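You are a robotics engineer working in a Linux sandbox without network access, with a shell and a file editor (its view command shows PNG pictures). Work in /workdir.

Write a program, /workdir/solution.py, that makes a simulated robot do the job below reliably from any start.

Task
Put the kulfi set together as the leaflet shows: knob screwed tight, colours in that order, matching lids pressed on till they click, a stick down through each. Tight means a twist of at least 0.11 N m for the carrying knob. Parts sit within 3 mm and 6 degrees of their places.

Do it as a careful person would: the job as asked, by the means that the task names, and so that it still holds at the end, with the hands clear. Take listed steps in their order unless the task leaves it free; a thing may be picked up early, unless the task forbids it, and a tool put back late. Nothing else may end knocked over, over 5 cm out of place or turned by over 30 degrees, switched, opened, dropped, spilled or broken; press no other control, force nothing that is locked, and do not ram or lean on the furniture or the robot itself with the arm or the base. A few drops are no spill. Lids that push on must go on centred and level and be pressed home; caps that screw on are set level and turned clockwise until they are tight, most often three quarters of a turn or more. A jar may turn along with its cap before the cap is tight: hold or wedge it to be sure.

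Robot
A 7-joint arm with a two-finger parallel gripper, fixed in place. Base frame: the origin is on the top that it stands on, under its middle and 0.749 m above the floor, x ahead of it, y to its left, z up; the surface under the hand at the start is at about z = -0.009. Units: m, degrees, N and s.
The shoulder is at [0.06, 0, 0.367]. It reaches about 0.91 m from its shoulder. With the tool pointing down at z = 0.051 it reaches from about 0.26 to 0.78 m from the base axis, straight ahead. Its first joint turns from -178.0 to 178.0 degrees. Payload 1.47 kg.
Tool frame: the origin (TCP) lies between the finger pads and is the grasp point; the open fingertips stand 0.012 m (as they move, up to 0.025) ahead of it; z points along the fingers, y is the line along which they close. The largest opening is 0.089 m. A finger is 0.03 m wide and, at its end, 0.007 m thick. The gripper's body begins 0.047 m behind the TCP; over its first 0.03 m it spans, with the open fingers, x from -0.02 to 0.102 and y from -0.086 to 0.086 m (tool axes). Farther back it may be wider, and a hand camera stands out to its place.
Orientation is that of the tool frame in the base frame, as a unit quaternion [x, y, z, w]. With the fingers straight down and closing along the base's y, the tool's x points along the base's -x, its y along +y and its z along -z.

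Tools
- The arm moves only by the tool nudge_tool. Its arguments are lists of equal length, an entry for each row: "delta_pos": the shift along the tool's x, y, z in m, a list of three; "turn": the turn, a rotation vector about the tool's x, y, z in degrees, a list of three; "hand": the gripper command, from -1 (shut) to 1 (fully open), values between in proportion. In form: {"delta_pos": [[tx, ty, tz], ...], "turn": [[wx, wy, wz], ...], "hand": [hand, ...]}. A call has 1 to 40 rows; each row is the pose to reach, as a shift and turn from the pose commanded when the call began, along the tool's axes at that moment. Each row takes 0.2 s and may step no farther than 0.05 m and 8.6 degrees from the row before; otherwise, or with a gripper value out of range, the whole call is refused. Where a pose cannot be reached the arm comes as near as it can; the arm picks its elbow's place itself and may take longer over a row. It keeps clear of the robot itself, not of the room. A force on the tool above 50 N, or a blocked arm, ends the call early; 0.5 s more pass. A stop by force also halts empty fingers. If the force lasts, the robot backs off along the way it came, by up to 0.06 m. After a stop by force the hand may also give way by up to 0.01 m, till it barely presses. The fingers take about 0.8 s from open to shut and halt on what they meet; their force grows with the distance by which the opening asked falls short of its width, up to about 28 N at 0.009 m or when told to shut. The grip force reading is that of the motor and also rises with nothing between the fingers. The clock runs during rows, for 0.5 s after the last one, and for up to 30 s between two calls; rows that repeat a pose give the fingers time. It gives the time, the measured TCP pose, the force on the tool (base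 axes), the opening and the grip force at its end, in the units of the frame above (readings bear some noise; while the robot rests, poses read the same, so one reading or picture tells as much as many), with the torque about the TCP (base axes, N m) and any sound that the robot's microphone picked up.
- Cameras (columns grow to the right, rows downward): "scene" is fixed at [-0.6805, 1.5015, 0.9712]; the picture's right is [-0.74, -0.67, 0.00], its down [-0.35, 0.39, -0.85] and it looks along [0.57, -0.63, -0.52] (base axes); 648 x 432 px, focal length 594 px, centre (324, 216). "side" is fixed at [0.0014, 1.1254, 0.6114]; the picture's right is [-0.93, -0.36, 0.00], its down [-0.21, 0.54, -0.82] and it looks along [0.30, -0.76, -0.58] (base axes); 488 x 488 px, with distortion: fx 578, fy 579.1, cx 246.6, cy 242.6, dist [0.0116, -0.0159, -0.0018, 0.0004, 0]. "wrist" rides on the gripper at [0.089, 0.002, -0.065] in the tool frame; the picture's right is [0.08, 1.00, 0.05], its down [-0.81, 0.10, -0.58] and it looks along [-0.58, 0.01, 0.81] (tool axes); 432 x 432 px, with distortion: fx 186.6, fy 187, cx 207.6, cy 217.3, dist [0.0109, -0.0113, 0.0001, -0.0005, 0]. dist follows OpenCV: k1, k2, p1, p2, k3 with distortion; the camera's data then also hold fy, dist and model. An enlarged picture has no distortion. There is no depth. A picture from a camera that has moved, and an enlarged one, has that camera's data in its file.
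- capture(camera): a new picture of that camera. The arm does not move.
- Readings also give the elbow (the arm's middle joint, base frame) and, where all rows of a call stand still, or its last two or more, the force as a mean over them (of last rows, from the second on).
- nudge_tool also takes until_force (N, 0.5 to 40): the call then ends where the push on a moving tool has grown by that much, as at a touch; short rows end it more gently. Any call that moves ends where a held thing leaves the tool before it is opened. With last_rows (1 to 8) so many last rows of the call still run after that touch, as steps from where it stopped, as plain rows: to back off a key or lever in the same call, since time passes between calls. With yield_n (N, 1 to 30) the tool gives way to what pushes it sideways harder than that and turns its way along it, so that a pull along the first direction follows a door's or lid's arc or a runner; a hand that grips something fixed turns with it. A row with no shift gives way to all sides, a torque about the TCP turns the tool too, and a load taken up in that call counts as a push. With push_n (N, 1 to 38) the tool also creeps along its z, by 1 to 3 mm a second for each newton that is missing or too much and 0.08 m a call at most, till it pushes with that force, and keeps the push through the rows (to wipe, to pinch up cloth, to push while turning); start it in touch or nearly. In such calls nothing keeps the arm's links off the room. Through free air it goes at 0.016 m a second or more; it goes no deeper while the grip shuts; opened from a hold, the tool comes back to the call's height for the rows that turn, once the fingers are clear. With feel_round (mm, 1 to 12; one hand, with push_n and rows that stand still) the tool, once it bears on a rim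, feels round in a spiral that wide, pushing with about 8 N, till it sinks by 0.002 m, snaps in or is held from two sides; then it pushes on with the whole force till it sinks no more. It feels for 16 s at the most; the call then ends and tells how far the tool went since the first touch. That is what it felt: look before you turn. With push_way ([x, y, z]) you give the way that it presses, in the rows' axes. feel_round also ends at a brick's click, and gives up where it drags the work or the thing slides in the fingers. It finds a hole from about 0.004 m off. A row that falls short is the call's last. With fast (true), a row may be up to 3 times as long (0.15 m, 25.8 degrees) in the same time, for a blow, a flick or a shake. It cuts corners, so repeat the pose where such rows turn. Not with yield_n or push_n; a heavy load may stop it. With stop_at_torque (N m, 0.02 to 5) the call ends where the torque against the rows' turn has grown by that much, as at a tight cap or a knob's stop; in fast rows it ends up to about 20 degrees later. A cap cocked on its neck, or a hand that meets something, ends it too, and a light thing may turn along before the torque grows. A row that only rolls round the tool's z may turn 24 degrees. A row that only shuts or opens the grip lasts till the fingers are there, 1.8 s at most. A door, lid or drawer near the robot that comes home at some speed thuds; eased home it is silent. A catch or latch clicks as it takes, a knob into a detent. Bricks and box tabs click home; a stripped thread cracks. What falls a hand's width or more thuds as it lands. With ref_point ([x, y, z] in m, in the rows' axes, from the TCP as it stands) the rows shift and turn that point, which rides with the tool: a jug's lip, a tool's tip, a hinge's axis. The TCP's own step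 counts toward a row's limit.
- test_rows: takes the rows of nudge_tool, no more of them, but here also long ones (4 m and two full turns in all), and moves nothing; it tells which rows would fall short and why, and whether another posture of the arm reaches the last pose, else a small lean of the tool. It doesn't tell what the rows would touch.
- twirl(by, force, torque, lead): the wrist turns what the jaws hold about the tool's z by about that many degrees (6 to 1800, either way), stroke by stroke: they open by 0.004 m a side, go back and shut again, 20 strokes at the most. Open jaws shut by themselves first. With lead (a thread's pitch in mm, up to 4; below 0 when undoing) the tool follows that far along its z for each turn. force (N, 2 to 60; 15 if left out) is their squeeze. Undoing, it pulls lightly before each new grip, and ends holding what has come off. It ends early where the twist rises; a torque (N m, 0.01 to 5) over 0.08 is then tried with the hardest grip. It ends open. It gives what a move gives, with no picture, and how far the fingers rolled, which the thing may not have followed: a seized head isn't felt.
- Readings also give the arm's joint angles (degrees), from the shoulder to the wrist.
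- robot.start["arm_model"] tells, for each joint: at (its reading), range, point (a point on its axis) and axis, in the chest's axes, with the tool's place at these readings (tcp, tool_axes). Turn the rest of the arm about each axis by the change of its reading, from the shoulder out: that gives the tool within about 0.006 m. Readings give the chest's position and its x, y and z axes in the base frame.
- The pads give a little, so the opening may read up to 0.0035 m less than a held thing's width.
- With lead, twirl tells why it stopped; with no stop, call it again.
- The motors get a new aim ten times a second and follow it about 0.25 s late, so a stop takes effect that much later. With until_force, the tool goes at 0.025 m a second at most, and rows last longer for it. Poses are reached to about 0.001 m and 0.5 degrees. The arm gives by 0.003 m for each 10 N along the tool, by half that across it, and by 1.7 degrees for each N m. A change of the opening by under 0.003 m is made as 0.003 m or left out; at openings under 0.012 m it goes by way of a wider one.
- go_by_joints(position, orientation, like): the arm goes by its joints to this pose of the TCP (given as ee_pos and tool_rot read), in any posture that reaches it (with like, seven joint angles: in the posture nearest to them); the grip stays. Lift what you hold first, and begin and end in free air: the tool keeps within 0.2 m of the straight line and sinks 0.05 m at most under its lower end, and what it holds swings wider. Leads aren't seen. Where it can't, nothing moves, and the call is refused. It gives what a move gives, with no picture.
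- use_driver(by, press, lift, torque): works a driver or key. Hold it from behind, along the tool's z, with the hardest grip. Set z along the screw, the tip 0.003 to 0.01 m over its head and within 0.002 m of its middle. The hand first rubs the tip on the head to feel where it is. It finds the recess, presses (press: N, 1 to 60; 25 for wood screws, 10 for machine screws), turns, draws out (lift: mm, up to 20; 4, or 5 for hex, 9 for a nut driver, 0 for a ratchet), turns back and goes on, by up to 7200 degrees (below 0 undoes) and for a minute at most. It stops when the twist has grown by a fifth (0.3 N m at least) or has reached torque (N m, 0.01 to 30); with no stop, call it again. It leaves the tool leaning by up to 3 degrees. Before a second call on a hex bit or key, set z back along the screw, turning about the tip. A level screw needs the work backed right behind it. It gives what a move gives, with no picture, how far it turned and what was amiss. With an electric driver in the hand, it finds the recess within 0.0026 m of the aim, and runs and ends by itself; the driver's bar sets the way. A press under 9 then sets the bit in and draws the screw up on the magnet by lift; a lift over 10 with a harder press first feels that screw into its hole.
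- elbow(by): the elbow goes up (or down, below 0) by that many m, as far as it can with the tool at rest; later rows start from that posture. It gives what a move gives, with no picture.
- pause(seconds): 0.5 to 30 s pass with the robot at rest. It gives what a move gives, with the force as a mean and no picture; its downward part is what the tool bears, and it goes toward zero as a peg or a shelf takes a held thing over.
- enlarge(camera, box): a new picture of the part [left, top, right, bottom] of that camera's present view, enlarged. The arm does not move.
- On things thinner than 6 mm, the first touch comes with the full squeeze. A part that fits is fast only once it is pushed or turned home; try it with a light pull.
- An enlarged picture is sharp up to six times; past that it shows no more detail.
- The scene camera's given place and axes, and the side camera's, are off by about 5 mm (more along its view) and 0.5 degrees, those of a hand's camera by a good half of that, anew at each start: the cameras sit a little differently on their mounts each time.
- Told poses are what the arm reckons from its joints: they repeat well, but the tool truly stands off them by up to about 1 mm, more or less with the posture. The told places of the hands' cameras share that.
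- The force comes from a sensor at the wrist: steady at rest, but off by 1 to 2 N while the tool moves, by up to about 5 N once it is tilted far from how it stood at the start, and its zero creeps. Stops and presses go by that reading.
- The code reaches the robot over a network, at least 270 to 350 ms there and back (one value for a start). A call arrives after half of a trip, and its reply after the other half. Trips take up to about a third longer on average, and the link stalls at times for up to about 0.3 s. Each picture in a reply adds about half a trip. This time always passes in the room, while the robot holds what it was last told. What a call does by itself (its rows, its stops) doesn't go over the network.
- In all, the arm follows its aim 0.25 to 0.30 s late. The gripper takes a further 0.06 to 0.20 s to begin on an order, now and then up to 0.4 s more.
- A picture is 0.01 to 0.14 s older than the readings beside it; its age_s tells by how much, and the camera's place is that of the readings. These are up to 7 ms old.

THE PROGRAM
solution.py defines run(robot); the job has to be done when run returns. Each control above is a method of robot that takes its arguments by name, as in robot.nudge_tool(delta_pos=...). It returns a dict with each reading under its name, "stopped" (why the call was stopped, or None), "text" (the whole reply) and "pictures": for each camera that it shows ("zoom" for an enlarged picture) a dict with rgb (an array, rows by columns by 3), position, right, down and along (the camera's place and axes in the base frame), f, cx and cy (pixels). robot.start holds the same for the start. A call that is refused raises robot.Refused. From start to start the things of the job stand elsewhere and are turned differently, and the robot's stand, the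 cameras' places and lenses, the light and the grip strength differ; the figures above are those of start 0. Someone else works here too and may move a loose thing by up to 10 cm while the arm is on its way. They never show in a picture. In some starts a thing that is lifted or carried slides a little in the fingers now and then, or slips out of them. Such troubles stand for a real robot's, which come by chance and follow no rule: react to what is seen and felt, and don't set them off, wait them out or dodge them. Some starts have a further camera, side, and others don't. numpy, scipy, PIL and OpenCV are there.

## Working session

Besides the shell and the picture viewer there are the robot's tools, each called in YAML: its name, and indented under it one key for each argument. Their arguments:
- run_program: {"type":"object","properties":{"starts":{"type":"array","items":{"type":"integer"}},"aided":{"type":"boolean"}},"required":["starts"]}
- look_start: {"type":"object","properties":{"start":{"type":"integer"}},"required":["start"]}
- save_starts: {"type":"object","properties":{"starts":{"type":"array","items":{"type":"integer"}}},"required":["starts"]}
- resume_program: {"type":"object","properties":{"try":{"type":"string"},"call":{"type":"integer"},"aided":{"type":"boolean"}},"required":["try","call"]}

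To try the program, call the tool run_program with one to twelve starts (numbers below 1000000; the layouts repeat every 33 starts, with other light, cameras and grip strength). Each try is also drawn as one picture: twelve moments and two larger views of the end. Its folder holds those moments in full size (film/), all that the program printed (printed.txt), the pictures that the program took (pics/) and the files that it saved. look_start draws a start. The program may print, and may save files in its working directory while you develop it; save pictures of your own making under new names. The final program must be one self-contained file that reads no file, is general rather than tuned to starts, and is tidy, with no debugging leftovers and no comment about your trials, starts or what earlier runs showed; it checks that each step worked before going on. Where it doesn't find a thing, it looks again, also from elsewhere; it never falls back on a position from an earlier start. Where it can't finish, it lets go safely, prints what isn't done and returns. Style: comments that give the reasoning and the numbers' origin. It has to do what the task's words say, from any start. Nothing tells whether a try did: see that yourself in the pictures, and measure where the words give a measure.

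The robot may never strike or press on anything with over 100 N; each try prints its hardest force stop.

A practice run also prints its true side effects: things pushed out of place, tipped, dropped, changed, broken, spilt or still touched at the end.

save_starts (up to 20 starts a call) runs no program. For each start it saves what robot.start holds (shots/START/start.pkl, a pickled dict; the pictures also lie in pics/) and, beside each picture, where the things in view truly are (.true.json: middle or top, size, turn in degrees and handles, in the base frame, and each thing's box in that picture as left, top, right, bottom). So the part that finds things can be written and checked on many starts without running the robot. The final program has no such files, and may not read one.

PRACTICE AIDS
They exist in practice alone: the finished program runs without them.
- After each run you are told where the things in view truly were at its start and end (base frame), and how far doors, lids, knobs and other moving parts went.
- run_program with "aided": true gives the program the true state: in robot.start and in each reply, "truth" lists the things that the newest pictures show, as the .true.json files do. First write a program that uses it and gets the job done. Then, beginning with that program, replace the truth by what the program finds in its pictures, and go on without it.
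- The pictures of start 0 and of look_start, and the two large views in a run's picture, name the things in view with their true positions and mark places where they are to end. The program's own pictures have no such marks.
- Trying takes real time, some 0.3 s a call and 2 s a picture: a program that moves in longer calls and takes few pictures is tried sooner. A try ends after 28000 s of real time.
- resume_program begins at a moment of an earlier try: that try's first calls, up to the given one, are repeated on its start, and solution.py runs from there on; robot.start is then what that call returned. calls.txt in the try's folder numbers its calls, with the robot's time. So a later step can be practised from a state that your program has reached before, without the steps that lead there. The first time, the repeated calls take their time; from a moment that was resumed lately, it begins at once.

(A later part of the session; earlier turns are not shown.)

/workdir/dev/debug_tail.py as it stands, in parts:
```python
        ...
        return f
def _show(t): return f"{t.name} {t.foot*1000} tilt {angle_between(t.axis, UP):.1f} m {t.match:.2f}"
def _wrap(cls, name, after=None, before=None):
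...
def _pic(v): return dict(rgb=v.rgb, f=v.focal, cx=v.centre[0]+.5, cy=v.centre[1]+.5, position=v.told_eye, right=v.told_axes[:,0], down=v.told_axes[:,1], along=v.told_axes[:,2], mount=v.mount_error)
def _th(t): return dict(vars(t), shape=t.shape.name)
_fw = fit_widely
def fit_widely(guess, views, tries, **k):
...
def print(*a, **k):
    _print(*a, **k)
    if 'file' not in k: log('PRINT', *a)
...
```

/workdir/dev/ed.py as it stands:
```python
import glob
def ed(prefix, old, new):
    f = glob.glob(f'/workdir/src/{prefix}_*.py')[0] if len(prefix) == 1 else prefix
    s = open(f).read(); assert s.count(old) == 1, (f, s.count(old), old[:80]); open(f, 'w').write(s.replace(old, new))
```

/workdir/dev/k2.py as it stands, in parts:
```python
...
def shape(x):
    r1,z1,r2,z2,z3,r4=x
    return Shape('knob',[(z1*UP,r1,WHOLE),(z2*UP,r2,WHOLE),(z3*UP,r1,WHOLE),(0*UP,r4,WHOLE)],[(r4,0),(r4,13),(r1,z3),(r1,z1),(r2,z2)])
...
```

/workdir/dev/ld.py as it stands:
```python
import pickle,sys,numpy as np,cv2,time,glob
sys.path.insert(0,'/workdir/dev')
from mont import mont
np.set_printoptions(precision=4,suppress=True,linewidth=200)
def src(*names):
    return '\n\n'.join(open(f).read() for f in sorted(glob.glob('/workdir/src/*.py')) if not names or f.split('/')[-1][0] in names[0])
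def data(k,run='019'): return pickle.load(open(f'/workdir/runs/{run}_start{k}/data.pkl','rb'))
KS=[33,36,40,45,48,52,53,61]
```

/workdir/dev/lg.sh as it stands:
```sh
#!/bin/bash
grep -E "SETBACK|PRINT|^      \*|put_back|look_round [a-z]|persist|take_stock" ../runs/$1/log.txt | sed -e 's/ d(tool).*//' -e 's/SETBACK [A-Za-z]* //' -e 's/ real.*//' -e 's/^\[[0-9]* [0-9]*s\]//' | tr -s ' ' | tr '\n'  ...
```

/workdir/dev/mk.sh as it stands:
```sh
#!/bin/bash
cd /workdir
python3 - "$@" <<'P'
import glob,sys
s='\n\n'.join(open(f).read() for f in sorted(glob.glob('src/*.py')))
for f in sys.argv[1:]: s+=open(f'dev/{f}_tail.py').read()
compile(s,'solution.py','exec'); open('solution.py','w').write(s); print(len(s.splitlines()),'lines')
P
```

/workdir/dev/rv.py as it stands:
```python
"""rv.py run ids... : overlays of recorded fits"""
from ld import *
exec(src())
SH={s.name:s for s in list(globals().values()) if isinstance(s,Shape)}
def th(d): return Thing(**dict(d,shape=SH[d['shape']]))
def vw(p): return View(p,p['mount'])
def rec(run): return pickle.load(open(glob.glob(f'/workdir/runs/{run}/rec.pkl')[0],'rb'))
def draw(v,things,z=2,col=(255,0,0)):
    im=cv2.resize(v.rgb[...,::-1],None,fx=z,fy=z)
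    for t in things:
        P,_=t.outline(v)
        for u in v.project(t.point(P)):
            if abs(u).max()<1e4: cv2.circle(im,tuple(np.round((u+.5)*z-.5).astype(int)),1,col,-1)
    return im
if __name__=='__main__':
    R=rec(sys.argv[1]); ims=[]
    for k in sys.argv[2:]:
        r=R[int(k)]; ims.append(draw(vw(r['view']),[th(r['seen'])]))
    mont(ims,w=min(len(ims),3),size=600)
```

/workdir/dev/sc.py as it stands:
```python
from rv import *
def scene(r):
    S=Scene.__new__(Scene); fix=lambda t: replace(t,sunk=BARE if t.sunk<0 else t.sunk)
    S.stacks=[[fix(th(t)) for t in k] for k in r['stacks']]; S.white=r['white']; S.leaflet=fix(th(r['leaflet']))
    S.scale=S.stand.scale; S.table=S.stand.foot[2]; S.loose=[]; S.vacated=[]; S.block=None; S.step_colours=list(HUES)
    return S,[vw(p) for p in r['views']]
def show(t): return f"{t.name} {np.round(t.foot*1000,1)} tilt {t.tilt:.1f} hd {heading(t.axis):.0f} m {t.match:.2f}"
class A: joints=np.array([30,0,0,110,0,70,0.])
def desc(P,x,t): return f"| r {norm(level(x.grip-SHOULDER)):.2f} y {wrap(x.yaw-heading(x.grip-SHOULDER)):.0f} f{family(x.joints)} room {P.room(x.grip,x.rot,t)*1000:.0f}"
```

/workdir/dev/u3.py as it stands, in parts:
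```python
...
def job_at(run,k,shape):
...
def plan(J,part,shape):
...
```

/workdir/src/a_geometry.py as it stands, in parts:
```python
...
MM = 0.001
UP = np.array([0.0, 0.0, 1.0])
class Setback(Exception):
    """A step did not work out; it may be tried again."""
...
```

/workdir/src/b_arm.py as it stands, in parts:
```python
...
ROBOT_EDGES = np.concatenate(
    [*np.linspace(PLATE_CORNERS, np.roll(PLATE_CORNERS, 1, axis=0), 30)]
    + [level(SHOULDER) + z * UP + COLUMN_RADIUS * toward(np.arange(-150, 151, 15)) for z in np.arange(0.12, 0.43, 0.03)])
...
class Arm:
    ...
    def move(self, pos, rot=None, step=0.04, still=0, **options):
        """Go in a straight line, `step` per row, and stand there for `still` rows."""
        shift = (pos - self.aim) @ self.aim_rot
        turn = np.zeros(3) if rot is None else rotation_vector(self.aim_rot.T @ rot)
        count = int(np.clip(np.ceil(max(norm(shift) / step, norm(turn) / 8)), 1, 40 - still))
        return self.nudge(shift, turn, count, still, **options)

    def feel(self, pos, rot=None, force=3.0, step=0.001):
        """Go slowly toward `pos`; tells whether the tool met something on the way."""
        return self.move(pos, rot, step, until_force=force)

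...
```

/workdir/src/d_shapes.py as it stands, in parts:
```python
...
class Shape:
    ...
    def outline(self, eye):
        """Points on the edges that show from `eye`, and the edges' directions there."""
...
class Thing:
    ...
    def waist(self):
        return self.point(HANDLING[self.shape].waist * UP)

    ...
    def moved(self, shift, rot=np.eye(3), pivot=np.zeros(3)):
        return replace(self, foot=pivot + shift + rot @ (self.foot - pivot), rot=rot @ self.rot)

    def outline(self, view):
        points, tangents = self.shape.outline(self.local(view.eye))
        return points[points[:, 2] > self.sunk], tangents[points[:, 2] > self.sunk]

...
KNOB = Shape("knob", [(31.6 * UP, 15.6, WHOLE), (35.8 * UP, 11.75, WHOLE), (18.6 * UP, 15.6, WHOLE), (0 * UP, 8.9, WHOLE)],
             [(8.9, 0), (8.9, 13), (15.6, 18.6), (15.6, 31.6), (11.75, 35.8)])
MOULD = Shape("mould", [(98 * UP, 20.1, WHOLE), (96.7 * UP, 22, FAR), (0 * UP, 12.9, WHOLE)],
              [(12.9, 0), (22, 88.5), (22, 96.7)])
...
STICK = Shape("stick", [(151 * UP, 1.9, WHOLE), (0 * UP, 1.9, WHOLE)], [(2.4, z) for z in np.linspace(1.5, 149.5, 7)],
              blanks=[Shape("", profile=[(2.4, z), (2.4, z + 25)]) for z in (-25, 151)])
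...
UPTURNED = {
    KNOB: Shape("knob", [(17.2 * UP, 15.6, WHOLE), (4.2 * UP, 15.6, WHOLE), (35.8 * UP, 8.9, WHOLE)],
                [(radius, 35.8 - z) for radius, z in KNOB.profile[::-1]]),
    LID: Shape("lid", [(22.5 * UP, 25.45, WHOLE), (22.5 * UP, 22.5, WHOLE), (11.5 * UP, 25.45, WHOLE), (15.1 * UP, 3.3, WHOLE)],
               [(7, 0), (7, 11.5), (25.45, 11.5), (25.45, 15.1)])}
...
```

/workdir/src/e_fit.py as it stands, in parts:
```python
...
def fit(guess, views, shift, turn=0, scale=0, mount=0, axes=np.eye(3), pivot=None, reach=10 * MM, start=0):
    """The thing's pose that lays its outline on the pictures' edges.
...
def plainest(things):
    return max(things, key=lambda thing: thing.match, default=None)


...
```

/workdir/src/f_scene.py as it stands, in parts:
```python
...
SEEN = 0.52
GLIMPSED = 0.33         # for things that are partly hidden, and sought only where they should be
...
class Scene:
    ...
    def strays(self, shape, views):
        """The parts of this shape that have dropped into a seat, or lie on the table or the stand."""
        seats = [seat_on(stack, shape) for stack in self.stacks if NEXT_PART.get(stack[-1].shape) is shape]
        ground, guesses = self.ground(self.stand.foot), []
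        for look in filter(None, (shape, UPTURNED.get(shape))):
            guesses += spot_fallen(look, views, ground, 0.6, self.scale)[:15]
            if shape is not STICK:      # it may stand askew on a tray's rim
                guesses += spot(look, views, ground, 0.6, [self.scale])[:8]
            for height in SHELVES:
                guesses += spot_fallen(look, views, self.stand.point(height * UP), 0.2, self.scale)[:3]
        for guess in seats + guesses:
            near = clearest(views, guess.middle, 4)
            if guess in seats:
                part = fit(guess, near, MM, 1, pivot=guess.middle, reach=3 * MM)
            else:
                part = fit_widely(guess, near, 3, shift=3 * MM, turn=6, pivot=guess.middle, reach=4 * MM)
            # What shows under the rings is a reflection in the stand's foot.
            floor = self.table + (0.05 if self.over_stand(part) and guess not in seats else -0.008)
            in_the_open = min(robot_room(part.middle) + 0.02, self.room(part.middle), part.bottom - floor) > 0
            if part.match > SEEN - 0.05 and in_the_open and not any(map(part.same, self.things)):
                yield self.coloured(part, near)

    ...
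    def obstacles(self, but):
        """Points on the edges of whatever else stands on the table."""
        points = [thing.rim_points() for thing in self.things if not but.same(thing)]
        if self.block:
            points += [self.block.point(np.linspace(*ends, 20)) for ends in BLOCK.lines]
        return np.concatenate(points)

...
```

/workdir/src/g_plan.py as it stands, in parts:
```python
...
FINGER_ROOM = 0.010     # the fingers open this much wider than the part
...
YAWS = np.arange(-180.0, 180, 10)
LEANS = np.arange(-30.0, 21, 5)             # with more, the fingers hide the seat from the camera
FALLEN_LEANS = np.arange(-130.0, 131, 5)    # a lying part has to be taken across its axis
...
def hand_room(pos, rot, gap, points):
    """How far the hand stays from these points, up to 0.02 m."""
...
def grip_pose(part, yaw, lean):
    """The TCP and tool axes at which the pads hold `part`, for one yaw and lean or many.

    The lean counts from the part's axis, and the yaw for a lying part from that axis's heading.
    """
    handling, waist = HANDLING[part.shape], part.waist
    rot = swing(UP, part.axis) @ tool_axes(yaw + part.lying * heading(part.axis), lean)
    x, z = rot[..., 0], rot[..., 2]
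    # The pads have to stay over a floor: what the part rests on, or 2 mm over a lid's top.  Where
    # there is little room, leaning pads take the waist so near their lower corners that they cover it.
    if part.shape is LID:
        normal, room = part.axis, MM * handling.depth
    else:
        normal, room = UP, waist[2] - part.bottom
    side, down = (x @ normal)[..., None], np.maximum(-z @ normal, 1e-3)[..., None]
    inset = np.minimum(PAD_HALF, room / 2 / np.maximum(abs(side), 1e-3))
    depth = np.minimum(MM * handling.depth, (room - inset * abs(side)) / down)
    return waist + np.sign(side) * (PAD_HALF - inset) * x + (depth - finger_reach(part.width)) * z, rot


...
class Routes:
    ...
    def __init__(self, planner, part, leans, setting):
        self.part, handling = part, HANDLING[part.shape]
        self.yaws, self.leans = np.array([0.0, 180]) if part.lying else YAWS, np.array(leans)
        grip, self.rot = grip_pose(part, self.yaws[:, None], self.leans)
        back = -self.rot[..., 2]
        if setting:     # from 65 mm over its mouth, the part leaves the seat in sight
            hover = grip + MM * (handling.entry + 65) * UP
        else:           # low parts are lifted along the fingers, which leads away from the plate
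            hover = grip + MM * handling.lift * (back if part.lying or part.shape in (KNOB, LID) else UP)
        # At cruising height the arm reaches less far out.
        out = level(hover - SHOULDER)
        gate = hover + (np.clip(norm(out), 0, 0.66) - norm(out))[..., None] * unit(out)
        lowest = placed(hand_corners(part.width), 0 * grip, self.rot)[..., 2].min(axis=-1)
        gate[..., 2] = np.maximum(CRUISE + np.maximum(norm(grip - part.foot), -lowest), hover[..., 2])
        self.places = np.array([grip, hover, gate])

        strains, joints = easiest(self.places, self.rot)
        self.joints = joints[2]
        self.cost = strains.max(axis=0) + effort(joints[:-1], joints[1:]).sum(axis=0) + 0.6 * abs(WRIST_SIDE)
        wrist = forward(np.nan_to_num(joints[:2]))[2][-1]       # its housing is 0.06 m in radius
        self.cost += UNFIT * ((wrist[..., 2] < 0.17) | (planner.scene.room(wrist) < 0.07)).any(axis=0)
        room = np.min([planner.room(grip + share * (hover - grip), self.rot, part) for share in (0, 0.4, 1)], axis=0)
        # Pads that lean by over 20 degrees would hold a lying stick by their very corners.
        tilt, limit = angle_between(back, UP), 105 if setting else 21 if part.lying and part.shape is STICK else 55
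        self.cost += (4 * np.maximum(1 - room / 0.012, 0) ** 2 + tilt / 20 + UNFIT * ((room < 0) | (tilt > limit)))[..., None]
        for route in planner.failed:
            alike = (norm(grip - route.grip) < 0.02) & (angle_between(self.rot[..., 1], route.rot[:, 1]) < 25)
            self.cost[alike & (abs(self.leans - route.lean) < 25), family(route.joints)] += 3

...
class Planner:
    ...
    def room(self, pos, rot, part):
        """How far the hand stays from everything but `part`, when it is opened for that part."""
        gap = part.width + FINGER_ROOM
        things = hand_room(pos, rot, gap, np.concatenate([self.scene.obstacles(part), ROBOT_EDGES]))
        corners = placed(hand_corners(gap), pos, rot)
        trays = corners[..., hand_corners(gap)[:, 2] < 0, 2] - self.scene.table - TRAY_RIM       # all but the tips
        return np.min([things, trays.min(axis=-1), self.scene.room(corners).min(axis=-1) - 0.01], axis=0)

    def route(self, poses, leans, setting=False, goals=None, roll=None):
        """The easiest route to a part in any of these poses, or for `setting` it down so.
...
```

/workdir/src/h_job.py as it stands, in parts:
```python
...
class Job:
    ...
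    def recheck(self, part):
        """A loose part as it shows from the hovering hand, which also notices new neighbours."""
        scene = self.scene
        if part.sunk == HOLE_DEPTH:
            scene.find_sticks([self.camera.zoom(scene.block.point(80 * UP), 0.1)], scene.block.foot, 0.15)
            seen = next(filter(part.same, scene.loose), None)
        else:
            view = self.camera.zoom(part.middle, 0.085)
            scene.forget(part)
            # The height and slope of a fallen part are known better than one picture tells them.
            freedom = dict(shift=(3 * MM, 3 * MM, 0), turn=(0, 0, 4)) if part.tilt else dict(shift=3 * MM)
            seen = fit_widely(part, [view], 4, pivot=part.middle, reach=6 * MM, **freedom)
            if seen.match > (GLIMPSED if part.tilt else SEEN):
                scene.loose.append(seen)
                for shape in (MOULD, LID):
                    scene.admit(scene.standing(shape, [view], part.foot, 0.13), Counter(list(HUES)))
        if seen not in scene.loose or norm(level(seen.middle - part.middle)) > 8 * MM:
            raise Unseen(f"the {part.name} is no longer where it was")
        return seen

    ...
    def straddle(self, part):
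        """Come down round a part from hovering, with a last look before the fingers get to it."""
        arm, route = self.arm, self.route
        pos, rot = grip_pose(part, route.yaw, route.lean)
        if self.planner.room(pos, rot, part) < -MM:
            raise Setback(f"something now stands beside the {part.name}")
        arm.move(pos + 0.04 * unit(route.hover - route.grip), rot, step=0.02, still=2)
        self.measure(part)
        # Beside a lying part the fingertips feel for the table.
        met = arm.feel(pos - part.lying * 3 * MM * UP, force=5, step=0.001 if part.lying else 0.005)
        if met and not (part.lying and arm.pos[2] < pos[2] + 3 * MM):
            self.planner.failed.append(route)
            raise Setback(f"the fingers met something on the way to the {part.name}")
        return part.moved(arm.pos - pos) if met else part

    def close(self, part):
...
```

View /workdir/dev/m0.png

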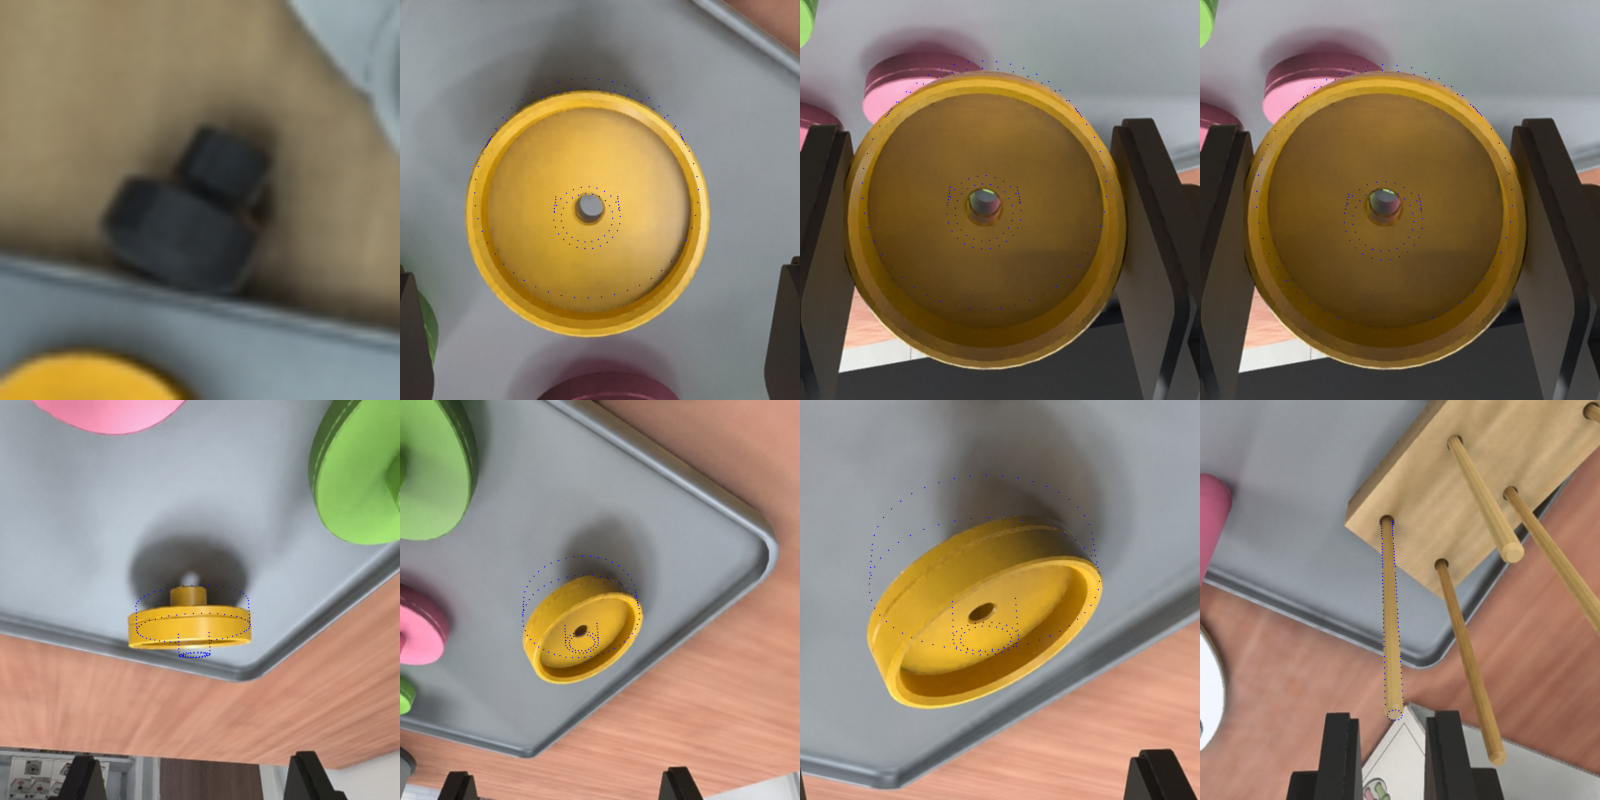

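```bash
cd /workdir/dev; python3 - <<'E'
from ed import ed
ed('h','''            # The height and slope of a fallen part are known better than one picture tells them.
            freedom = dict(shift=(3 * MM, 3 * MM, 0), turn=(0, 0, 4)) if part.tilt else dict(shift=3 * MM)
            seen = fit_widely(part, [view], 4, pivot=part.middle, reach=6 * MM, **freedom)
''','''            if part.tilt:       # its pose is known better than one picture tells it
                seen = fit(part, [view], (MM, MM, 0), (0, 0, 1), pivot=part.middle, reach=3 * MM)
            else:
                seen = fit_widely(part, [view], 4, shift=3 * MM, reach=6 * MM)
                if seen.match < SEEN:       # it may stand askew on a tray's rim
                    seen = fit_widely(part, [view], 6, shift=3 * MM, turn=6, pivot=part.middle, reach=6 * MM)
''')
ed('f','''if part.match > SEEN - 0.05 and in_the_open''','''if part.match > GLIMPSED and in_the_open''')
ed('f','''"""The parts of this shape that have dropped into a seat, or lie''','''"""Parts of this shape that seem to have dropped into a seat, or to lie''')
ed('h','''        # Beside a lying part the fingertips feel for the table.
        met = arm.feel(pos - part.lying * 3 * MM * UP, force=5, step=0.001 if part.lying else 0.005)
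        if met and not (part.lying and arm.pos[2] < pos[2] + 3 * MM):
            self.planner.failed.append(route)
            raise Setback(f"the fingers met something on the way to the {part.name}")
        return part.moved(arm.pos - pos) if met else part
''','''        # Beside a lying stick the fingertips feel for the table.  Beside other lying parts they may come
        # down on something low, as long as they get past the waist.
        flat = part.lying and part.shape is STICK
        if arm.feel(pos - flat * 3 * MM * UP, force=5, step=0.001 if part.lying else 0.005):
            tips = self.outline() @ arm.rot[2] + arm.pos[2]
            if not part.lying or tips.min() > max(part.waist[2] - 3 * MM, part.bottom + 3 * MM):
                self.planner.failed.append(route)
                raise Setback(f"the fingers met something on the way to the {part.name}")
            if flat:
                return part.moved(arm.pos - pos)
            arm.move(arm.aim + MM * UP)
        return part
''')
ed('g','''LEANS = np.arange(-30.0, 21, 5) ''','''FALLEN_YAWS = np.array([0.0, 25, -25, 180, 155, -155])      # about its axis; the table allows no more
LEANS = np.arange(-30.0, 21, 5) ''')
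ed('g','''np.array([0.0, 180]) if part.lying else YAWS''','''FALLEN_YAWS if part.lying else YAWS''')
ed('g','''        normal, room = UP, waist[2] - part.bottom
''','''        normal, room = UP, waist[2] - part.bottom - ((part.width + FINGER_ROOM) / 2 + 0.007) * abs(rot[..., 2, 1:2])
''')
ed('g','''rot[..., 1], route.rot[:, 1]) < 25)''','''rot[..., 1], route.rot[:, 1]) < 22)''')
ed('g','''        things = hand_room(pos, rot, gap, np.concatenate([self.scene.obstacles(part), ROBOT_EDGES]))
''','''        points = np.concatenate([self.scene.obstacles(part), ROBOT_EDGES])
        things = hand_room(pos, rot, gap, points[points[:, 2] > part.waist[2] - 3 * MM] if part.lying else points)
''')
ed('/workdir/dev/debug_tail.py',"shape=t.shape.name)","shape=t.shape.name + '~' * (t.shape in UPTURNED.values()))")
ed('/workdir/dev/debug_tail.py','''return f"{t.name} {t.foot*1000}''','''return f"{t.name}{'~' * (t.shape in UPTURNED.values())} {t.foot*1000}''')
ed('/workdir/dev/rv.py',"def th(d)","SH.update({s.name+'~':s for s in UPTURNED.values()})\ndef th(d)")
E
cat > u6.py <<'E'
from u3 import *
import u3
def go(run,k,shape,col=None):
    R=rec(run); ks=[i for i,x in enumerate(R) if x['who']=='stock']
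    k=ks[k] if k<0 else k
    print('==',run,k)
    J,st=job_at(run,k,shape)
    if st: plan(J,plainest(st),shape)
import sys
L=[('032_start35',3,KNOB),('032_start39',3,KNOB),('032_start34',9,KNOB),('032_start38',-1,MOULD),('030_start34',11,MOULD)]
for a in L[int(sys.argv[1])::2]: go(*a)
E
(OMP_NUM_THREADS=1 python3 u6.py 0 > f3a.txt 2>&1 &) ; OMP_NUM_THREADS=1 python3 u6.py 1 > f3b.txt 2>&1; sleep 60; cat f3a.txt f3b.txt; grep -l "FAILED mould" ../runs/030*/printed.txt
```

```text
== 032_start39 3
  stray True black knob [455.8  84.1   8.2] tilt 89.2 hd -90 m 0.57
  stray False black knob [458.6  59.   -9.6] tilt 10.0 hd -168 m 0.49
  stray False black knob [455.2  73.4 -13.6] tilt 3.2 hd 95 m 0.38
  stray False black knob [458.5  58.6  -9.1] tilt 9.9 hd -170 m 0.48
27.333597898483276
the hand finds no way to the black knob 7.60397481918335
== 032_start38 55
  stray True pink mould [451.6 157.1  11.2] tilt 83.9 hd -27 m 0.75
19.97447967529297
pick lean -65.0 tilt 30 | r 0.49 y 141 f0 room 6 direct 4.9
../runs/030_start34/printed.txt
../runs/030_start35/printed.txt
../runs/030_start42/printed.txt
```

```bash
cd /workdir/dev; sleep 30; cat f3a.txt; for s in 35 42; do ./lg.sh 030_start$s | grep "FAILED mould" | cut -c1-120; done
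```

```text
== 032_start35 3
  stray True black knob [283.   12.9  11.1] tilt 69.8 hd -110 m 0.59
  stray True black knob [277.5 -10.7  -2.8] tilt 7.2 hd 137 m 0.40
  stray False black knob [274.7  -7.9   6.2] tilt 5.1 hd -52 m 0.36
  stray False black knob [274.4  -8.9   4.8] tilt 4.1 hd -7 m 0.37
28.193848848342896
pick lean -55.0 tilt 27 | r 0.22 y 159 f0 room 4 direct 3.8
== 032_start34 9
  stray True black knob [225.6  18.4   0.3] tilt 68.9 hd -97 m 0.42
25.316543579101562
pick lean -40.0 tilt 35 | r 0.17 y 158 f0 room 11 direct 3.8
== 030_start34 11
  stray True pink mould [325.7 240.2   5.8] tilt 84.2 hd -3 m 0.81
  stray True pink mould [424.1 234.4  13.1] tilt 83.3 hd -176 m 0.39
20.224945545196533
pick lean -85.0 tilt 1 | r 0.43 y 147 f0 room 3 13 20.8
   lay pink mould [446.  186.1   8.3] tilt 84.0 hd 135 m 0.81 tilt 1 | r 0.41 y 142 f0 room 13
 pink mould r 0.365; PRINT DROP mould mid [378. 333. 224.]; dropped; take_stock #29; * yellow mould [204.2 351.1 4.3] ti
 yellow mould r 0.324; the hand finds no way to the yellow mould; the hand finds no way to the yellow mould; take_stock 
```

```bash
cd /workdir/dev; ./mk.sh debug
```

```text
1805 lines
```

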